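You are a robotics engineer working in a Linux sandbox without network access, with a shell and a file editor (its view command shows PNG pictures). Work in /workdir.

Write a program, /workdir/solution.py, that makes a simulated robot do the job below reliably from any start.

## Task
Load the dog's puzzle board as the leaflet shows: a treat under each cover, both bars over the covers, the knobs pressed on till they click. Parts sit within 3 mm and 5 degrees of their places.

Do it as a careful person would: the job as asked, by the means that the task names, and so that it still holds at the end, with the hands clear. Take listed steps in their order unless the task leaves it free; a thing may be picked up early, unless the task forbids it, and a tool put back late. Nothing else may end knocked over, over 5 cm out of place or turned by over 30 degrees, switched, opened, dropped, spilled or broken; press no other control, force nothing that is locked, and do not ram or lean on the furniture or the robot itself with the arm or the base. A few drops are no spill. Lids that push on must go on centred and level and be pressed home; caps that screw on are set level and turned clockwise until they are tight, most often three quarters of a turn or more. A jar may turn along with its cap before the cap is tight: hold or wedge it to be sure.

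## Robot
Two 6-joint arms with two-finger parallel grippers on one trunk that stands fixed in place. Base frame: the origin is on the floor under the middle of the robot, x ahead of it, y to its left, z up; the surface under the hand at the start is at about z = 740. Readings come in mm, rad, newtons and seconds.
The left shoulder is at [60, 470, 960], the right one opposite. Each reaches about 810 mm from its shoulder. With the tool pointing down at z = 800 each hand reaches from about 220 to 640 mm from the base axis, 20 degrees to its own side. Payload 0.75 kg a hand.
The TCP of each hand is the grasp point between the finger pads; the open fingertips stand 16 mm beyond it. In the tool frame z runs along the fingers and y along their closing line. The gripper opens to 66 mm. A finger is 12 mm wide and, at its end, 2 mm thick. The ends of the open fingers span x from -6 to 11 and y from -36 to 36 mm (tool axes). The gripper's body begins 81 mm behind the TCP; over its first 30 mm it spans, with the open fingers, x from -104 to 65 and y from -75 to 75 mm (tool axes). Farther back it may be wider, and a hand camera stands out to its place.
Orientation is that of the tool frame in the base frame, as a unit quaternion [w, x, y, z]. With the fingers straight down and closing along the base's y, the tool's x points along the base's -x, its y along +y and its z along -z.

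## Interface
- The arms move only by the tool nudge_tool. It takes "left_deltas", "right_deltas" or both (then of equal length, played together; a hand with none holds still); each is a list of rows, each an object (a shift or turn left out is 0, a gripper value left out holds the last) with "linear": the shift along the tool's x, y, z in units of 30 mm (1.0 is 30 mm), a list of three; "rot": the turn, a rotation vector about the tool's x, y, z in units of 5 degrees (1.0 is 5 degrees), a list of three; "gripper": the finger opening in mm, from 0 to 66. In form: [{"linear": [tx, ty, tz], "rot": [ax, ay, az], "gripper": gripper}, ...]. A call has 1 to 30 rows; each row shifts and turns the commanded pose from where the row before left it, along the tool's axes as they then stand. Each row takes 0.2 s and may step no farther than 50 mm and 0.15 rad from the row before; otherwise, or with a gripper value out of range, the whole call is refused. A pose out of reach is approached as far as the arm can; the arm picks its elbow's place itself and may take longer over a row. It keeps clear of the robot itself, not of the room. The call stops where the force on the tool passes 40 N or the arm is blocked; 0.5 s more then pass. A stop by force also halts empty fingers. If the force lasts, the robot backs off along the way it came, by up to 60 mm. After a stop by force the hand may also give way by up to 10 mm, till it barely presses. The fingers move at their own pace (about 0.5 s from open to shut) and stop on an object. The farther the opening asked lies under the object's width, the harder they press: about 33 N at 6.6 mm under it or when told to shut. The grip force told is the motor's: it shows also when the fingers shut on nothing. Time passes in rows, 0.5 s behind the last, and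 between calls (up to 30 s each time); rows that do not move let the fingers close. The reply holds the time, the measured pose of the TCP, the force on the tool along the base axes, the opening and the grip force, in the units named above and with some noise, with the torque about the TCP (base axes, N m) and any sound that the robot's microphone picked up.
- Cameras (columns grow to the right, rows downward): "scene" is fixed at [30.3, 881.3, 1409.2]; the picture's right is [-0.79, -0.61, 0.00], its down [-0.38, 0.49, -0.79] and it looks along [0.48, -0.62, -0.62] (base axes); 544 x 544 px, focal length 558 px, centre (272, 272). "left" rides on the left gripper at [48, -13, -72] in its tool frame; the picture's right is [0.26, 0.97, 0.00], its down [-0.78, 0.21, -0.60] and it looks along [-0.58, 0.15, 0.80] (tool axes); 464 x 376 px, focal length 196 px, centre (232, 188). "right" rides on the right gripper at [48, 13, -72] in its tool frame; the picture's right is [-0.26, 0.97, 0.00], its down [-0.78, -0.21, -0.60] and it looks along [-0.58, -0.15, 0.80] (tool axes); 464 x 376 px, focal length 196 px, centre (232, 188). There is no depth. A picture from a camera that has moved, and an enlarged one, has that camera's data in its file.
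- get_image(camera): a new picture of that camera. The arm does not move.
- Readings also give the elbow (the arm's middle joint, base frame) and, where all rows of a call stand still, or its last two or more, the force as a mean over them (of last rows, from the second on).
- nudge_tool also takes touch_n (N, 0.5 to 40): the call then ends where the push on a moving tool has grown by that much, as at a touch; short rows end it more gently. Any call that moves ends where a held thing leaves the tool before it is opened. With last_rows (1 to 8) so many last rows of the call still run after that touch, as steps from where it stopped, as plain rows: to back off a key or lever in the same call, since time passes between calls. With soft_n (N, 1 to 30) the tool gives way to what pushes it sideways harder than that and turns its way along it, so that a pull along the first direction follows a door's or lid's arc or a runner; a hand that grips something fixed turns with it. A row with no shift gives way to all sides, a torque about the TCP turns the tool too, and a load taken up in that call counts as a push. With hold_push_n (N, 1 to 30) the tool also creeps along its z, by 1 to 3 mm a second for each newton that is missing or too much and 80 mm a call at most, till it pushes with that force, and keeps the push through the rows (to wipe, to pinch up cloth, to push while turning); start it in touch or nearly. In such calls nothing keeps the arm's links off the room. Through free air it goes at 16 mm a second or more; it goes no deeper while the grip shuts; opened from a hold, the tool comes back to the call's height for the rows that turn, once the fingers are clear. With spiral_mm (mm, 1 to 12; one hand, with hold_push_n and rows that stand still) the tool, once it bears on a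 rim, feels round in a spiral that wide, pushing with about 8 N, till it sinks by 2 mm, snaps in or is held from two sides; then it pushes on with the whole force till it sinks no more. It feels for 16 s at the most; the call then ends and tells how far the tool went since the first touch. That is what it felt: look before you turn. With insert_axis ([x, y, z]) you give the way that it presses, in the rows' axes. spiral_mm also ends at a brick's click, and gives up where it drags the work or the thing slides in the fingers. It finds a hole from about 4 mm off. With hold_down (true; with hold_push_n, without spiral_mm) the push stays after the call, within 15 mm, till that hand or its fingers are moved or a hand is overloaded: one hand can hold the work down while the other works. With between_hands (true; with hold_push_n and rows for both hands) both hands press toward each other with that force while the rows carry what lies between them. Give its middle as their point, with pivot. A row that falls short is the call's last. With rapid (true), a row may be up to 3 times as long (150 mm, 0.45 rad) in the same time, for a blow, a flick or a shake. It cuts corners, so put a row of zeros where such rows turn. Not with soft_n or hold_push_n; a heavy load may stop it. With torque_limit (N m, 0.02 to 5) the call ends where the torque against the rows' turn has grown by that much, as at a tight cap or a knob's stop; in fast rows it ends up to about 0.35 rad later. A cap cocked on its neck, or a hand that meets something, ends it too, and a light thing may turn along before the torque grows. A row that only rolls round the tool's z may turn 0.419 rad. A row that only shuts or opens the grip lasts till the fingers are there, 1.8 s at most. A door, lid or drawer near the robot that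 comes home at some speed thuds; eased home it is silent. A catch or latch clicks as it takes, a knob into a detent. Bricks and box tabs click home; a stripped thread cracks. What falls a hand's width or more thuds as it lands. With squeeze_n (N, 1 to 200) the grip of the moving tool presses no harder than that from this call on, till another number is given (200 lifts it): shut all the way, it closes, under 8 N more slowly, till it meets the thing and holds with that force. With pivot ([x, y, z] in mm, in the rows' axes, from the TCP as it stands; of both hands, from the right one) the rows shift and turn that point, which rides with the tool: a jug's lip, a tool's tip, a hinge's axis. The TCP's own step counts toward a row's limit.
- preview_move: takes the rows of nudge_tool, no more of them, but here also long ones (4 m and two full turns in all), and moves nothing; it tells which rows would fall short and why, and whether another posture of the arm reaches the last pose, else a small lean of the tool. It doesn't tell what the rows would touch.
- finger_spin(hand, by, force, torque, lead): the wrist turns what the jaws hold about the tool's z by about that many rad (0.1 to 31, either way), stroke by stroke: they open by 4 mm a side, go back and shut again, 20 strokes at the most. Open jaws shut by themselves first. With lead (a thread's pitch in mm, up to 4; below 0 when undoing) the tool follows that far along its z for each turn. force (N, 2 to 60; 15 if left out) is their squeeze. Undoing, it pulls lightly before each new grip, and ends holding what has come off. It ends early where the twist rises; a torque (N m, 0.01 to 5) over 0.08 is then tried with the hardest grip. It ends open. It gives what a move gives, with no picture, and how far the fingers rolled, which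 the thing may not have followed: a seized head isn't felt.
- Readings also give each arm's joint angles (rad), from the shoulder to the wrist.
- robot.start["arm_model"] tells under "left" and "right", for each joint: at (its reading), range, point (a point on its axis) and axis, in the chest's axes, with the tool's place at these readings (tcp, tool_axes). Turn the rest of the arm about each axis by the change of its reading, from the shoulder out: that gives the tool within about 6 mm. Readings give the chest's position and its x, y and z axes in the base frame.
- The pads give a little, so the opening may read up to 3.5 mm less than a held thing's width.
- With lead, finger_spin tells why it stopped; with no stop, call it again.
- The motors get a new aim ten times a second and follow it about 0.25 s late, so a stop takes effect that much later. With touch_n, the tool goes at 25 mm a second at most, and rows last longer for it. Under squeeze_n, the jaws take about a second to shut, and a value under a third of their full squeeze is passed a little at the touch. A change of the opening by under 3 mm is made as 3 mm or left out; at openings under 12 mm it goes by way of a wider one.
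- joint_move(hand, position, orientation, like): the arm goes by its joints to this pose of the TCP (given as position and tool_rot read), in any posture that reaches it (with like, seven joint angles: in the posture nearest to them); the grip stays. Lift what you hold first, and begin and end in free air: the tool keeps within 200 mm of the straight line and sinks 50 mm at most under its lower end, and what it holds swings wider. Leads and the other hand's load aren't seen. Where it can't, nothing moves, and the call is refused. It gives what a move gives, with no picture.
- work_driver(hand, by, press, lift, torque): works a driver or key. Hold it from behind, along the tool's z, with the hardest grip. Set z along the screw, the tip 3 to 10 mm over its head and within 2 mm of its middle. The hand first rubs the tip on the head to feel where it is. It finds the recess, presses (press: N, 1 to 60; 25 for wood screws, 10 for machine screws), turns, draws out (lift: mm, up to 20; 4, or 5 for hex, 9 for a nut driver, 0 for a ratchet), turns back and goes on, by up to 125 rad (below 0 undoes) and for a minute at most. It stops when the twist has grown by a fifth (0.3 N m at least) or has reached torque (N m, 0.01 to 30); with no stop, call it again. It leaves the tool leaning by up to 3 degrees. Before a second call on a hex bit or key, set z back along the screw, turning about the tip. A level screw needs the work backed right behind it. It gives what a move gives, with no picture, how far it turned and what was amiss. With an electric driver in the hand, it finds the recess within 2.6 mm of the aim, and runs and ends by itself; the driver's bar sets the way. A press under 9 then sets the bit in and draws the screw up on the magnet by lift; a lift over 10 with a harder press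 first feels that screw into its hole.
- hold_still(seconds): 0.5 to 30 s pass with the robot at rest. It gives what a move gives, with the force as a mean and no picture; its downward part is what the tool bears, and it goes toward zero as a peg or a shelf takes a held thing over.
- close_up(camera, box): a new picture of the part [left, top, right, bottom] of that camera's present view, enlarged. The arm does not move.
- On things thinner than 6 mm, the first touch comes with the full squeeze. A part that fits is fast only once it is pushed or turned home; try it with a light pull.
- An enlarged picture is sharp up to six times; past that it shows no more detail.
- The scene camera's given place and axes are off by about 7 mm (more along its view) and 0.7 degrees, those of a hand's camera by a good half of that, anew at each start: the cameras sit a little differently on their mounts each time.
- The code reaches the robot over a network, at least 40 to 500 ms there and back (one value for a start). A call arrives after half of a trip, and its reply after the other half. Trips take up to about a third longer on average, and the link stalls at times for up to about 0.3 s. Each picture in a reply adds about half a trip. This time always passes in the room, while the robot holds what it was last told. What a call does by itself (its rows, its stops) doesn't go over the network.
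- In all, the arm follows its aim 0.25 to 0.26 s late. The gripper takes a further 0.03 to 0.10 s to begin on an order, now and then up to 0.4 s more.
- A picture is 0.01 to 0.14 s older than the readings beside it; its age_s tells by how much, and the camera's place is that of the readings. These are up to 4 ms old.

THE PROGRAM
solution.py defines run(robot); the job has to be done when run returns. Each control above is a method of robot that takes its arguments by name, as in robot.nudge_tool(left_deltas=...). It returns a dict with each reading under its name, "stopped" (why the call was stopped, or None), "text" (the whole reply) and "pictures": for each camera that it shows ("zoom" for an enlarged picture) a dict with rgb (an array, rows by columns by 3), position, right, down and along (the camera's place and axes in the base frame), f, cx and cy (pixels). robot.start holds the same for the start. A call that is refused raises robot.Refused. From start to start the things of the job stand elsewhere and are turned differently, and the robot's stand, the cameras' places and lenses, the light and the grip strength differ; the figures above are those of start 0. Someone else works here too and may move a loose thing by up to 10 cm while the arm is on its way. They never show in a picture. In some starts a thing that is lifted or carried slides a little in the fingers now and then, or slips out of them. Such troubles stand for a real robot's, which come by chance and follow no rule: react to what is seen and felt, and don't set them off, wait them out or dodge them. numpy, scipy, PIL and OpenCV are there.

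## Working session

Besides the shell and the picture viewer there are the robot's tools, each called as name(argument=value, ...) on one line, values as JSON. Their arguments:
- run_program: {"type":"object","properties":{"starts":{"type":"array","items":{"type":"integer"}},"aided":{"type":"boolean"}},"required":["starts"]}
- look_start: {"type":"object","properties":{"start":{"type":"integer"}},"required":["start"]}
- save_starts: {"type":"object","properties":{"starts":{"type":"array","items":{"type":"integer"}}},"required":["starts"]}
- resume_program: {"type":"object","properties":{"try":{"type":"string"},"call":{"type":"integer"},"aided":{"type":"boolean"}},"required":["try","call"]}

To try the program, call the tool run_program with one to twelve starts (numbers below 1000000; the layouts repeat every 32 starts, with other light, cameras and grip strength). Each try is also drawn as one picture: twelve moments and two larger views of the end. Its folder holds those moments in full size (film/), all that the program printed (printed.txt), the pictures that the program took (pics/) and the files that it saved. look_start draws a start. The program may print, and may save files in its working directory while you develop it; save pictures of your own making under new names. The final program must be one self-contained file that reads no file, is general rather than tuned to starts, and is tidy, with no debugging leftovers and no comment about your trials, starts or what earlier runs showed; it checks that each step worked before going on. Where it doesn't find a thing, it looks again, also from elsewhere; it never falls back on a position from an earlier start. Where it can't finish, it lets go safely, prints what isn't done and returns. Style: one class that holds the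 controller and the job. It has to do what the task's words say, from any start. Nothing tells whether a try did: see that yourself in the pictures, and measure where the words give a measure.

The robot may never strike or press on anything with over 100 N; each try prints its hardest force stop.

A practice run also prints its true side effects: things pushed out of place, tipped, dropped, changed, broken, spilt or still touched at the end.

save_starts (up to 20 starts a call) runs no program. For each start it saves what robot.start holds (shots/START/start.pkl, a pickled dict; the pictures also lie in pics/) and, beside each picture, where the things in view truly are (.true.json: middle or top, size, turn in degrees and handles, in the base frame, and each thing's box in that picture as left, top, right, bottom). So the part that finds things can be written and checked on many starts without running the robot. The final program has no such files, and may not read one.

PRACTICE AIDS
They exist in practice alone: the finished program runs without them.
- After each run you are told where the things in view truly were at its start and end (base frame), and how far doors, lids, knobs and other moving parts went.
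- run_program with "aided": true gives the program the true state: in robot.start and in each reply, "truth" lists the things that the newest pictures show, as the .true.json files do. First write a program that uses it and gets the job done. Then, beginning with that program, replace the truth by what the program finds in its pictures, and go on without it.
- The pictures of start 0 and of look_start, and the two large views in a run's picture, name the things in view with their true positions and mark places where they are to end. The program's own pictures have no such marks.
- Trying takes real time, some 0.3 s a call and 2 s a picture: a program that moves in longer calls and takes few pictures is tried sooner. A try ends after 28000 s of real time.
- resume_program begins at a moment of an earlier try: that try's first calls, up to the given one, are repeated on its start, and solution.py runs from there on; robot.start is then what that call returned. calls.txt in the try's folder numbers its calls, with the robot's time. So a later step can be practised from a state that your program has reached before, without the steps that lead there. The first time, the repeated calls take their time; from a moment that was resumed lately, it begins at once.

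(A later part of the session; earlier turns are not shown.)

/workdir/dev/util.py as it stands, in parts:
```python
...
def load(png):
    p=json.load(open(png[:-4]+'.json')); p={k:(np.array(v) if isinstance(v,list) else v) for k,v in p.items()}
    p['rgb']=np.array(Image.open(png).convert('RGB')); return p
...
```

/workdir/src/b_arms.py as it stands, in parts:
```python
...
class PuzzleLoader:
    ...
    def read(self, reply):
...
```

```bash
cd /workdir && cat src/c_sight.py; cat dev/tail_survey.py; cat dev/replay.py; cat dev/mont.py
```

```text
    # Seeing

    def look(self, arm, points=None):
        """Takes a picture with the hand's camera, enlarged on these points if there are any."""
        if points is None:
            picture = self.robot.get_image(camera=arm.hand)['pictures'][arm.hand]
        else:
            picture = self.robot.close_up(camera=arm.hand, box=self.box(arm, points))['pictures']['zoom']
        camera = shift(*picture['position'])
        camera[:3, :3] = Rotation.from_matrix(
            np.array([picture['right'], picture['down'], picture['along']]).T).as_matrix()
        arm.lenses.append(to_twist(inv(arm.shoulder @ forward(arm.q)) @ camera))
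        lens = from_twist(np.median(arm.lenses, 0))
        arm.q = inverse(inv(arm.shoulder) @ camera @ inv(lens))
        view = Record(arm=arm, q=arm.q, gap=arm.gap, lens=lens, focal=picture['f'],
                      centre=np.array([picture['cx'], picture['cy']]) - .5,
                      rgb=cv2.GaussianBlur(np.float32(picture['rgb']), (0, 0), .7))
        if points is None:
            arm.view = view
        self.orient(view)
        return view

    def box(self, arm, points):
        """The part of the camera's present view that shows these points."""
        view = Record(**{**vars(arm.view), 'pose': self.tool(arm) @ arm.mount @ arm.view.lens})
        spots, size = pixels(view, points), np.array(view.open.shape[::-1])
        half = size / 2 * np.clip(((np.ptp(spots, axis=0) + 24) / size).max(), .2, 1)
        middle = np.clip((spots.min(0) + spots.max(0)) / 2, half, size - half)
        return [int(edge) for edge in np.r_[middle - half, middle + half]]

    def orient(self, view):
        """Works out where the camera stood and which pixels the fingers leave open."""
        tool = self.tool(view.arm, view.q)
        view.pose = tool @ view.arm.mount @ view.lens
        hidden = np.zeros(view.rgb.shape[:2], np.uint8)
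        for side in (-1, 1):
            sections = [carry(tool, finger_section(section, view.gap, side)) for section in FINGER]
            for pair in zip(sections, sections[1:]):
                spots = np.int32(np.clip(pixels(view, np.vstack(pair)), -9999, 9999))
                cv2.fillConvexPoly(hidden, cv2.convexHull(spots), 1)
        margin = 2 * int(view.focal / (90 if view.arm.offsets.any() else 16)) + 1
        view.open = np.pad(1 - cv2.dilate(hidden, np.ones((margin, margin)))[3:-3, 3:-3], 3)

    def from_above(self, view, height):
        """The picture laid out on the map, for that height, and the cells that it shows."""
        places = np.dstack([CELLS, np.full(CELLS.shape[:2], self.table + height)])
        spots = pixels(view, places)
        steep = unit(view.pose[:3, 3] - places)[..., 2] > .42
        return sampled(view, spots), shown(view, spots) & steep & (CELLS[..., 0] > PLATFORM_FRONT)

    def balance(self, arm, views):
        """Takes the camera's colour cast from the commonest tint before the robot, the table's."""
        middle = (abs(CELLS - [470, 0]) < [230, 520]).all(-1)
        tints = np.vstack([chroma(rgb[known & middle]) for rgb, known in
                           (self.from_above(view, 0) for view in views)])
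        tint = np.median(tints, 0)
        for reach in (.3, .15, .08, .05, .05):
            tint = np.median(tints[norm(tints - tint, axis=1) < reach], 0)
        arm.cast = np.float32(tint - TINTS['table'])

    def note_bare(self, view):
        rgb, known = self.from_above(view, 0)
        self.bare |= known & (likeness(rgb, view.arm.cast, 'table') > .5)

    def screens(self, thing):
        """The other things that may stand between a camera and this one."""
        for part in self.parts:
            if part.seat is not None:
                part.pose = self.board.pose @ part.seat
        for arm in self.arms:
            if arm.held:
                arm.held.pose = self.tool(arm) @ arm.hold
        fitted = [part for part in self.parts if part.seat is not None and part.kind.width > 20]
        others = self.parts + [self.board]
        if thing is self.board:
            others = fitted + [arm.held for arm in self.arms if arm.held]
        return [other for other in others if other is not thing and other.pose is not None]

    def spot(self, view, kind, level=0., spread=(30, 3, 1, 30)):
        """Every fit of this kind of thing that the view bears out, standing level above the table."""
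        rgb, known = self.from_above(view, level + kind.face)
        signal = np.float32(known * (2 * likeness(rgb, view.arm.cast, kind.colour) - 1))
        long = kind.symmetry == 1
        yaws = np.arange(0, np.pi, 5 * DEGREE) if long else np.arange(0, 2 * np.pi / kind.symmetry, .35)
        if not hasattr(kind, 'stencils'):
            kind.stencils = [stencil(kind, yaw) for yaw in yaws]
        scores = np.array([cv2.filter2D(signal, -1, pattern, borderType=cv2.BORDER_CONSTANT)
                           for pattern in kind.stencils])
        fits = []
        for _ in range(10):
            k, i, j = np.unravel_index(scores.argmax(), scores.shape)
            if scores[k, i, j] < .8:
                break
            place = shift(*CELLS[i, j], self.table + level)
            tries = [yaws[k], yaws[k] + np.pi] if long else yaws
            spans = COARSE[2 * (kind is TREAT):]
            fits.append(max((track([view], kind, place @ turn(2, yaw), spread, spans) for yaw in tries),
                            key=lambda fit: fit.score))
            taken = np.zeros(known.shape, np.uint8)
            paint(taken, carry(place @ turn(2, yaws[k]), ring(kind.outline, 16, 0) * (1 + .4 * long)), 1)
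            scores[:, taken > 0] = 0
        return [fit for fit in fits if fit.score > .7 and fit.share > .5]

    def take_stock(self, views, levels=(0.,)):
        """Gives a pose to each missing part that these views show."""
        for kind in {id(part.kind): part.kind for part in self.parts if part.pose is None}.values():
            fits = [fit for view in views for level in levels
                    for fit in self.spot(view, kind, level + 4 * (kind is TREAT and not level))]
            for fit in sorted(fits, key=lambda fit: -fit.score - .2 * min(fit.share, 1)):
                missing = [part for part in self.parts if part.kind is kind and part.pose is None]
                if missing and self.plausible(kind, fit.pose):
                    missing[0].pose = fit.pose

    def plausible(self, kind, pose):
        """Whether a new find is not just a piece of something that is known."""
        middle = carry(pose, [0, 0, kind.face / 2])
        for other in self.parts + [self.board]:
            if other.pose is not None:
                inside = carry(inv(other.pose), middle)
                beyond = (other.kind.outline[:, :2] @ inside[:2] - other.kind.outline[:, 2]).max()
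                if beyond < 7 and inside[2] < other.kind.face + 3:
                    return False
        return True

    def viewpoint(self, arm, target, bearing, elevation, distance, roll=0.):
        """The tool pose from which the camera sees the target, above the fingers in its picture."""
        lens = arm.view.lens[:3, 3]
        ray = unit(np.array([-.27, -lens[1] / 150, 1.]))
        pose = pointing(bearing, np.pi / 2 - elevation - np.arcsin(-ray[0])) @ turn(2, roll)
        return shift(*target) @ pose @ shift(*-(lens + distance * ray))

    def sweep(self, arm, twist=0.):
        """Pictures of all the table that lies within this arm's reach."""
        views = []
        for radius, lean, bearings in ((400, -5, (-.25, .4, 1.)), (520, 25, (.85, .35, -.1))):
            for bearing in bearings:
                swing = turn(2, arm.signs[0] * (bearing + twist / 2))
                self.travel(arm, arm.shoulder @ swing @ shift(radius, 0, 20) @ pointing(twist, lean * DEGREE))
                views.append(self.look(arm))
        return views

    def find_board(self, views, spread=(30, 3, 1, 30)):
        fits = [fit for view in views for fit in self.spot(view, self.board.kind, spread=spread)]
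        if not fits:
            raise RuntimeError('the board is not to be seen')
        self.board.pose = max(fits, key=lambda fit: fit.score + .05 * fit.share).pose

    def study_board(self, arm, count=8):
        """Views the board from the most varied postures, and fits it in each view."""
        target = carry(self.board.pose, [0, 0, BOARD_TOP])
        bearing = np.arctan2(*(target - arm.shoulder[:3, 3])[1::-1])
        poses = np.array([self.viewpoint(arm, target, bearing + swing, elevation * DEGREE, distance, roll)
                          for swing in (-.9, -.45, 0, .45, .9) for elevation in (42, 55, 70, 85)
                          for distance in (230, 280) for roll in (-1.1, -.5, 0, .5, 1.1)])
        postures = self.joints(arm, poses)
        usable = within_range(postures, .15) & (poses[:, 2, 3] > self.table + 125) & (poses[:, 0, 3] < 580)
        poses, postures = poses[usable], postures[usable] * [2, 1.5, 1, 1.5, 1.5, .7]
        chosen = [norm(postures - postures.mean(0), axis=1).argmin()]
        while len(chosen) < count:
            chosen.append(norm(postures[:, None] - postures[chosen], axis=2).min(1).argmax())
        sightings = []
        for k in chosen[:1] + sorted(chosen[1:], key=lambda k: postures[k, 5]):
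            self.travel(arm, poses[k])
            view = self.look(arm)
            guesses = [fit.pose for fit in self.spot(view, self.board.kind, spread=(30, 15, 4, 30))]
            fits = [track([view], self.board.kind, guess, (30, 30, 5, 5), (20,) + COARSE)
                    for guess in guesses + [self.board.pose]]
            fit = max(fits, key=lambda fit: fit.score)
            if fit.score > .8 and fit.share > .6:
                doubt = inv(fit.info) + np.diag([.3] * 3 + [.001] * 3) ** 2
                sightings.append(Record(view=view, camera=inv(fit.pose) @ view.pose,
                                        weight=inv(np.linalg.cholesky(doubt))))
        return sightings

    def calibrate(self, sightings):
        """Fits joint offsets and camera mounts so that all sightings show one level board."""
        rough = shift(*self.board.pose[:2, 3], self.table) @ turn(2, heading(self.board.pose))
        doubt = np.r_[50, 50, 4, .2, np.tile(np.r_[[.02, .008, .008, .04, .04, .04], [3.5] * 3, [.005] * 5], 2)]

        def misses(values):
            self.board.pose = rough @ shift(*values[:3]) @ turn(2, values[3])
            for arm, own in zip(self.arms, values[4:].reshape(2, -1)):
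                arm.offsets, arm.mount = own[:6], from_twist(own[6:12])
                arm.base = arm.shoulder @ turn(0, own[12]) @ turn(1, own[13])
            return np.array([s.weight @ to_twist(s.camera @ inv(
                self.tool(s.view.arm, s.view.q) @ s.view.arm.mount @ s.view.lens) @ self.board.pose)
                for s in sightings])

        best = least_squares(lambda x: np.r_[misses(x * doubt).ravel(), x], np.zeros(len(doubt)),
                             loss='soft_l1', f_scale=3).x
        agree = norm(misses(best * doubt), axis=1) < 8
        self.table = self.board.pose[2, 3]
        return all(sum(ok for ok, s in zip(agree, sightings) if s.view.arm is arm) >= 6 for arm in self.arms)

    def survey(self):
        """Calibrates the arms on the board and finds the parts."""
        views = []
        for arm in self.arms:
            self.anchor(arm)
            self.grip(arm, 66)
        for arm in self.arms:
            own = self.sweep(arm)
            self.balance(arm, own)
            views += own
        self.find_board(views, (30, 15, 4, 30))
        for _ in range(3):
            sightings = [sighting for arm in self.arms[::-1] for sighting in self.study_board(arm)]
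            if sightings and self.calibrate(sightings):
                break
        else:
            raise RuntimeError('the views of the board do not agree')
        for view in views + [sighting.view for sighting in sightings]:
            self.orient(view)
            self.note_bare(view)
        self.take_stock(views)


import pickle, time
class Dev(PuzzleLoader):
    views=[]
    def look(self,arm,points=None):
        v=super().look(arm,points)
        self.views.append(dict(hand=arm.hand,q=v.q,gap=v.gap,focal=v.focal,centre=v.centre,rgb=np.uint8(v.rgb+.5),lens=v.lens,t=self.reply['t'])); return v
    def calibrate(self,sightings):
        ok=super().calibrate(sightings)
        for a in self.arms: print(a.hand,np.degrees(a.offsets),to_twist(a.mount)[:3],np.degrees(to_twist(a.mount)[3:]),np.degrees(to_twist(a.base)[3:]),a.cast)
        print('calib',ok,len(sightings),self.table,np.array([norm(s.weight@to_twist(s.camera@inv(self.tool(s.view.arm,s.view.q)@s.view.arm.mount@s.view.lens)@self.board.pose)) for s in sightings]))
        return ok
def run(robot):
    np.set_printoptions(precision=2,suppress=True,linewidth=200)
    d=Dev(robot); t=time.process_time()
    try: d.survey()
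    except RuntimeError as e: print('ERR',e)
    print('cpu',time.process_time()-t,'t',d.reply['t'])
    for p in [d.board]+d.parts: print(p.name,None if p.pose is None else (p.pose[:3,3],round(heading(p.pose)/DEGREE,1)))
    pickle.dump(dict(views=d.views,arms=[{k:v for k,v in vars(a).items() if k!='view'} for a in d.arms],table=d.table,bare=d.bare,things=[(p.name,p.pose) for p in [d.board]+d.parts]),open('log.pkl','wb'))
import sys,pickle; sys.path.insert(0,'dev'); sys.path.insert(0,'.')
import importlib.util
from mont import mont
src=''.join(open(f).read() for f in sorted(__import__('glob').glob('src/*.py')))
exec(compile(src,'core','exec'))
np.set_printoptions(precision=2,suppress=True,linewidth=200)
class Fake:
    Refused=ValueError
    def __init__(s): s.start=pickle.load(open('shots/0/start.pkl','rb'))
def restore(run):
    L=pickle.load(open(f'runs/{run}/log.pkl','rb')); d=PuzzleLoader(Fake())
    for a,o in zip(d.arms,L['arms']): vars(a).update({k:v for k,v in o.items() if k not in('held',)})
    d.table=L['table']; d.bare=L['bare']
    for p,t in zip([d.board]+d.parts,L['things']): p.pose=t[1]
    return d,L
def getview(d,o):
    rgb=o['rgb'] if isinstance(o['rgb'],np.ndarray) and o['rgb'].ndim==3 else cv2.imdecode(o['rgb'],1)
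    v=Record(**{**o,'rgb':np.float32(rgb)},arm=d.arms[o['hand']=='right']); d.orient(v); return v
def overlay(v,kind=None,pose=None,screens=(),scale=1,im=None):
    if im is None:
        im=np.uint8(v.rgb); im[cv2.morphologyEx(v.open,cv2.MORPH_GRADIENT,np.ones((2,2)))>0]=(255,255,0)
        im=cv2.resize(im,None,fx=scale,fy=scale,interpolation=cv2.INTER_CUBIC)
    if kind is not None:
        E=edges(v,kind,pose,1.5,screens)
        for e,u in zip(E,(pixels(v,carry(pose,E[:,:3]))+.5)*scale-.5):
            cv2.circle(im,(int(u[0]*16),int(u[1]*16)),14,(0,255,255) if e[8] and abs(e[6])<.5+.8*e[7] else (255,0,255),-1,cv2.LINE_AA,4)
    return im
import sys
from PIL import Image
def mont(files,out,cols=3,scale=1):
    ims=[Image.open(f).convert('RGB') if isinstance(f,str) else Image.fromarray(f) for f in files]
    w=max(i.width for i in ims);h=max(i.height for i in ims)
    rows=(len(ims)+cols-1)//cols
    M=Image.new('RGB',(w*cols,h*rows))
    for k,i in enumerate(ims): M.paste(i,((k%cols)*w,(k//cols)*h))
    if scale!=1: M=M.resize((int(M.width*scale),int(M.height*scale)),Image.LANCZOS)
    M.save(out)
if __name__=='__main__': mont(sys.argv[3:],sys.argv[1],int(sys.argv[2]))
```

View /workdir/start0/pics/000_scene.png

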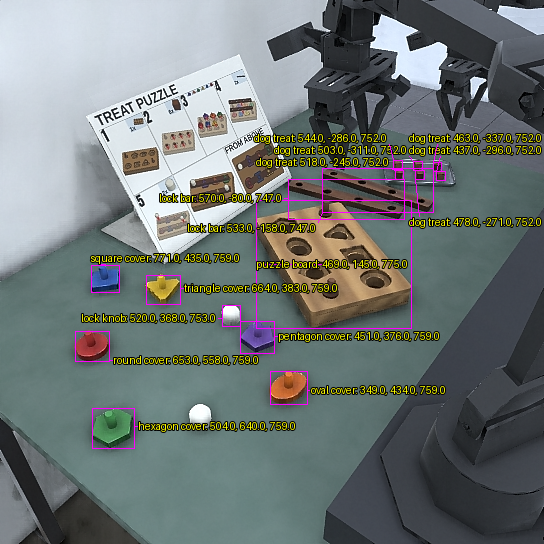

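```bash
cd /workdir && ls runs runs/011_start8 shots/0 shots/0/pics tmp | head -120; cat runs/011_start8/printed.txt; python3 -c "
import json,glob
for f in glob.glob('shots/0/pics/*scene*true.json'):
    print(open(f).read()[:2500])
"; nproc; free -g
```

```text
runs:
002_start0
003_start0
004_start0
005_start3
006_start1
007_start0
007_start1
007_start4
007_start5
007_start7
007_start8
008_start4
008_start5
009_start5
010_start1
010_start8
011_start8

runs/011_start8:
calls.txt
film
film.png
log.pkl
pics
printed.txt
solution.py

shots/0:
pics
start.pkl

shots/0/pics:
000_left.json
000_left.png
000_left.true.json
000_right.json
000_right.png
000_right.true.json
000_scene.json
000_scene.png
000_scene.true.json

tmp:
a.png
a.txt
b.png
b.txt
c2.py
groups.pkl
m0.png
m1.png
m2.png
m3.png
pnp.pkl
left [ 1.57 -0.42 -0.07 -4.63 -2.4  -0.27] [-7.58  1.85  3.1 ] [ 0.07  0.1  -0.  ] [-0.09  0.43 -0.  ] [-0.01  0.  ]
right [-0.71  0.03 -0.21  0.48 -1.6   2.43] [ 4.33 -2.69 -7.75] [-0.45  0.54  0.04] [0.01 0.16 0.  ] [-0. -0.]
calib True 16 741.0580981269815 [1.27 0.89 1.36 1.56 2.09 1.6  1.62 1.62 1.93 1.59 2.46 2.39 2.62 1.6  1.51 2.2 ]
cpu 30.117516834 t 156.4
board (array([384.69,  96.41, 741.06]), np.float64(89.6))
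treat (array([ 505.4 , -219.03,  743.48]), np.float64(5.7))
treat (array([ 505.94, -267.1 ,  743.03]), np.float64(-11.9))
treat (array([ 553.35, -218.36,  743.  ]), np.float64(0.8))
treat (array([ 600.61, -220.96,  741.01]), np.float64(82.9))
treat (array([ 602.8 , -265.77,  742.83]), np.float64(11.1))
treat (array([ 554.78, -267.06,  742.38]), np.float64(23.4))
round cover (array([380.26, 330.81, 737.73]), np.float64(0.9))
square cover (array([536.76, 558.03, 741.03]), np.float64(11.7))
triangle cover (array([582.01,  32.49, 739.61]), np.float64(98.6))
pentagon cover (array([632.14, 463.23, 739.8 ]), np.float64(-11.2))
oval cover (array([655.73, 109.57, 738.07]), np.float64(94.5))
hexagon cover (array([506.64, 353.  , 736.98]), np.float64(-22.2))
bar (array([547.71, -96.66, 737.64]), np.float64(1.5))
bar (array([ 563.97, -154.11,  741.3 ]), np.float64(179.9))
knob (array([410.96, 451.56, 739.12]), np.float64(-2.8))
knob (array([734.27, 415.44, 739.64]), np.float64(0.4))
{"time_s": 0.0, "things": [{"name": "puzzle board", "centre": [469.0, 145.0, 775.0], "size": [300.0, 190.0, 70.0], "yaw": -33.0, "tilt": 0, "foot_top_z": [740.0, 810.0], "box": [256, 200, 411, 328]}, {"name": "dog treat", "centre": [437.0, -296.0, 752.0], "size": [17.0, 17.0, 17.0], "yaw": -51.0, "tilt": 0, "foot_top_z": [744.0, 761.0], "box": [436, 171, 445, 180]}, {"name": "dog treat", "centre": [463.0, -337.0, 752.0], "size": [17.0, 17.0, 17.0], "yaw": -70.0, "tilt": 0, "foot_top_z": [744.0, 761.0], "box": [433, 162, 441, 171]}, {"name": "dog treat", "centre": [478.0, -271.0, 752.0], "size": [17.0, 17.0, 17.0], "yaw": -54.0, "tilt": 0, "foot_top_z": [744.0, 761.0], "box": [415, 170, 424, 179]}, {"name": "dog treat", "centre": [503.0, -311.0, 752.0], "size": [17.0, 17.0, 17.0], "yaw": -43.0, "tilt": 0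, "foot_top_z": [744.0, 761.0], "box": [413, 161, 422, 170]}, {"name": "dog treat", "centre": [518.0, -245.0, 752.0], "size": [17.0, 17.0, 17.0], "yaw": -63.0, "tilt": 0, "foot_top_z": [744.0, 761.0], "box": [395, 170, 403, 179]}, {"name": "dog treat", "centre": [544.0, -286.0, 752.0], "size": [17.0, 17.0, 17.0], "yaw": -48.0, "tilt": 0, "foot_top_z": [744.0, 761.0], "box": [393, 160, 402, 169]}, {"name": "round cover", "centre": [653.0, 558.0, 759.0], "size": [52.0, 52.0, 38.0], "yaw": 33.0, "tilt": 0, "foot_top_z": [740.0, 778.0], "box": [75, 331, 109, 361]}, {"name": "square cover", "centre": [771.0, 435.0, 759.0], "size": [47.0, 47.0, 38.0], "yaw": 139.0, "tilt": 0, "foot_top_z": [740.0, 778.0], "box": [91, 265, 119, 292]}, {"name": "triangle cover", "centre": [664.0, 383.0, 759.0], "size": [61.0, 53.0, 38.0], "yaw": 167.0, "tilt": 0, "foot_top_z": [740.0, 778.0], "box": [146, 275, 180, 304]}, {"name": "hexagon cover", "centre": [504.0, 640.0, 759.0], "size": [59.0, 51.0, 38.0], "yaw": -110.0, "tilt": 0, "foot_top_z": [740.0, 778.0], "box": [92, 408, 134, 448]}, {"name": "oval cover", "centre": [349.0, 434.0, 759.0], "size": [62.0, 42.0, 38.0], "yaw": -105.0, "tilt": 0, "foot_top_z": [740.0, 778.0], "box": [270, 371, 307, 404]}, {"name": "pentagon cover", "centre": [451.0, 376.0, 759.0], "size": [56.0, 53.0, 38.0], "yaw": 173.0, "tilt": 0, "foot_top_z": [740.0, 778.0], "box": [240, 321, 274, 353]}, {"name": "lock bar", "centre": [570.0, -80.0, 747.0], "size": [270.0, 32.0, 14.0], "yaw": 10.0, "tilt": 0, "foot_top_z": [740.0, 754.0], "box": [288, 179, 404, 219]}, {"name": "lock bar", "centre": [533.0, -158.0, 747.0], "size": [270.0, 32.0, 14.0], "yaw": -1
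2
               total        used        free      shared  buff/cache   available
Mem:               3           0           3           0           0           3
Swap:              0           0           0
```

```bash
cd /workdir && python3 - <<'E'
import json,glob
for s in range(16):
    seen={}
    for f in sorted(glob.glob(f'shots/{s}/pics/*true.json'))[::-1]:
        T=json.load(open(f))['things']
        if 'scene' in f:
            print(s,len(T),[(t['name'],t['centre'],t['size'],t['yaw']) for t in T if 'treat' not in t['name'] and 'cover' not in t['name'] and 'knob' not in t['name'] and 'lock' not in t['name'] and 'board' not in t['name']], [(t['centre'][:2],t['yaw']) for t in T if 'bar' in t['name'] or 'board' in t['name']])
E
head -c 1500 runs/011_start8/calls.txt; ls runs/004_start0/pics | head -50
```

```text
0 16 [] [([469.0, 145.0], -33.0), ([570.0, -80.0], 10.0), ([533.0, -158.0], -177.0)]
1 16 [] [([465.0, 49.0], -27.0), ([478.0, -154.0], -7.0), ([546.0, -244.0], 4.0)]
2 16 [] [([527.0, -41.0], 4.0), ([614.0, -204.0], 4.0), ([768.0, -417.0], -93.0)]
3 16 [] [([540.0, 58.0], -90.0), ([503.0, -139.0], 175.0), ([555.0, -200.0], 180.0)]
4 16 [] [([398.0, -10.0], 107.0), ([639.0, -83.0], -108.0), ([394.0, -288.0], -177.0)]
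5 16 [] [([451.0, -32.0], -76.0), ([565.0, -235.0], 0.0), ([463.0, -294.0], -179.0)]
6 16 [] [([554.0, 65.0], -99.0), ([560.0, -179.0], -5.0), ([341.0, -266.0], 87.0)]
7 16 [] [([465.0, -26.0], 0.0), ([494.0, -192.0], -179.0), ([427.0, -309.0], -176.0)]
8 16 [] [([373.0, 99.0], 90.0), ([536.0, -93.0], 2.0), ([555.0, -150.0], -180.0)]
9 16 [] [([514.0, -34.0], 10.0), ([486.0, -211.0], 4.0), ([546.0, -310.0], 167.0)]
10 16 [] [([464.0, 16.0], -161.0), ([562.0, -183.0], 6.0), ([322.0, -319.0], -86.0)]
11 16 [] [([534.0, 5.0], 171.0), ([569.0, -192.0], -3.0), ([543.0, -265.0], -180.0)]
12 16 [] [([495.0, 70.0], -100.0), ([565.0, -135.0], 0.0), ([522.0, -206.0], 175.0)]
13 16 [] [([489.0, 40.0], -164.0), ([553.0, -185.0], -8.0), ([509.0, -252.0], 179.0)]
14 16 [] [([489.0, 38.0], 10.0), ([625.0, -155.0], 5.0), ([512.0, -407.0], 2.0)]
15 16 [] [([461.0, -1.0], -170.0), ([377.0, -219.0], 12.0), ([576.0, -310.0], 177.0)]
1 0.8 s joint_move
2 1.7 s nudge_tool
3 2.6 s joint_move
4 3.5 s nudge_tool
5 8.3 s nudge_tool
6 12.8 s nudge_tool
7 13.0 s get_image
8 16.9 s nudge_tool
9 17.1 s get_image
10 20.9 s nudge_tool
11 21.1 s get_image
12 24.1 s nudge_tool
13 24.2 s get_image
14 28.2 s nudge_tool
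15 28.4 s get_image
16 32.2 s nudge_tool
17 32.4 s get_image
18 35.3 s nudge_tool
19 38.2 s nudge_tool
20 38.3 s get_image
21 42.3 s nudge_tool
22 42.5 s get_image
23 46.3 s nudge_tool
24 46.5 s get_image
25 49.5 s nudge_tool
26 49.6 s get_image
27 53.6 s nudge_tool
28 53.8 s get_image
29 57.6 s nudge_tool
30 57.8 s get_image
31 67.8 s nudge_tool
32 67.9 s get_image
33 74.8 s nudge_tool
34 75.0 s get_image
35 79.2 s nudge_tool
36 79.3 s get_image
37 83.6 s nudge_tool
38 83.8 s get_image
39 88.5 s nudge_tool
40 88.7 s get_image
41 92.7 s nudge_tool
42 92.9 s get_image
43 96.8 s nudge_tool
44 97.0 s get_image
45 101.8 s nudge_tool
46 102.0 s get_image
47 108.7 s nudge_tool
48 114.0 s nudge_tool
49 114.1 s get_image
50 120.8 s nudge_tool
51 121.0 s get_image
52 125.8 s nudge_tool
53 125.9 s get_image
54 133.2 s nudge_tool
55 135.7 s nudge_tool
56 135.9 s get_image
57 140.8 s nudge_tool
58 141.0 s get_image
59 146.1 s nudge_tool
60 146.3 s get_image
61 151.5 s nudge_tool
62 151.7 s get_image
63 156.4 s nudge_tool
64 156.6 s get_image
000_left.json
000_left.png
000_right.json
000_right.png
000_scene.json
000_scene.png
003_scene.json
003_scene.png
004_zoom.json
004_zoom.png
006_zoom.json
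006_zoom.png
007_zoom.json
007_zoom.png
009_zoom.json
009_zoom.png
010_left.json
010_left.png
011_zoom.json
011_zoom.png
014_left.json
014_left.png
015_zoom.json
015_zoom.png
017_left.json
017_left.png
021_left.json
021_left.png
022_zoom.json
022_zoom.png
023_zoom.json
023_zoom.png
024_zoom.json
024_zoom.png
027_left.json
027_left.png
028_zoom.json
028_zoom.png
029_zoom.json
029_zoom.png
030_zoom.json
030_zoom.png
032_left.json
032_left.png
033_zoom.json
033_zoom.png
034_zoom.json
034_zoom.png
035_zoom.json
035_zoom.png
```

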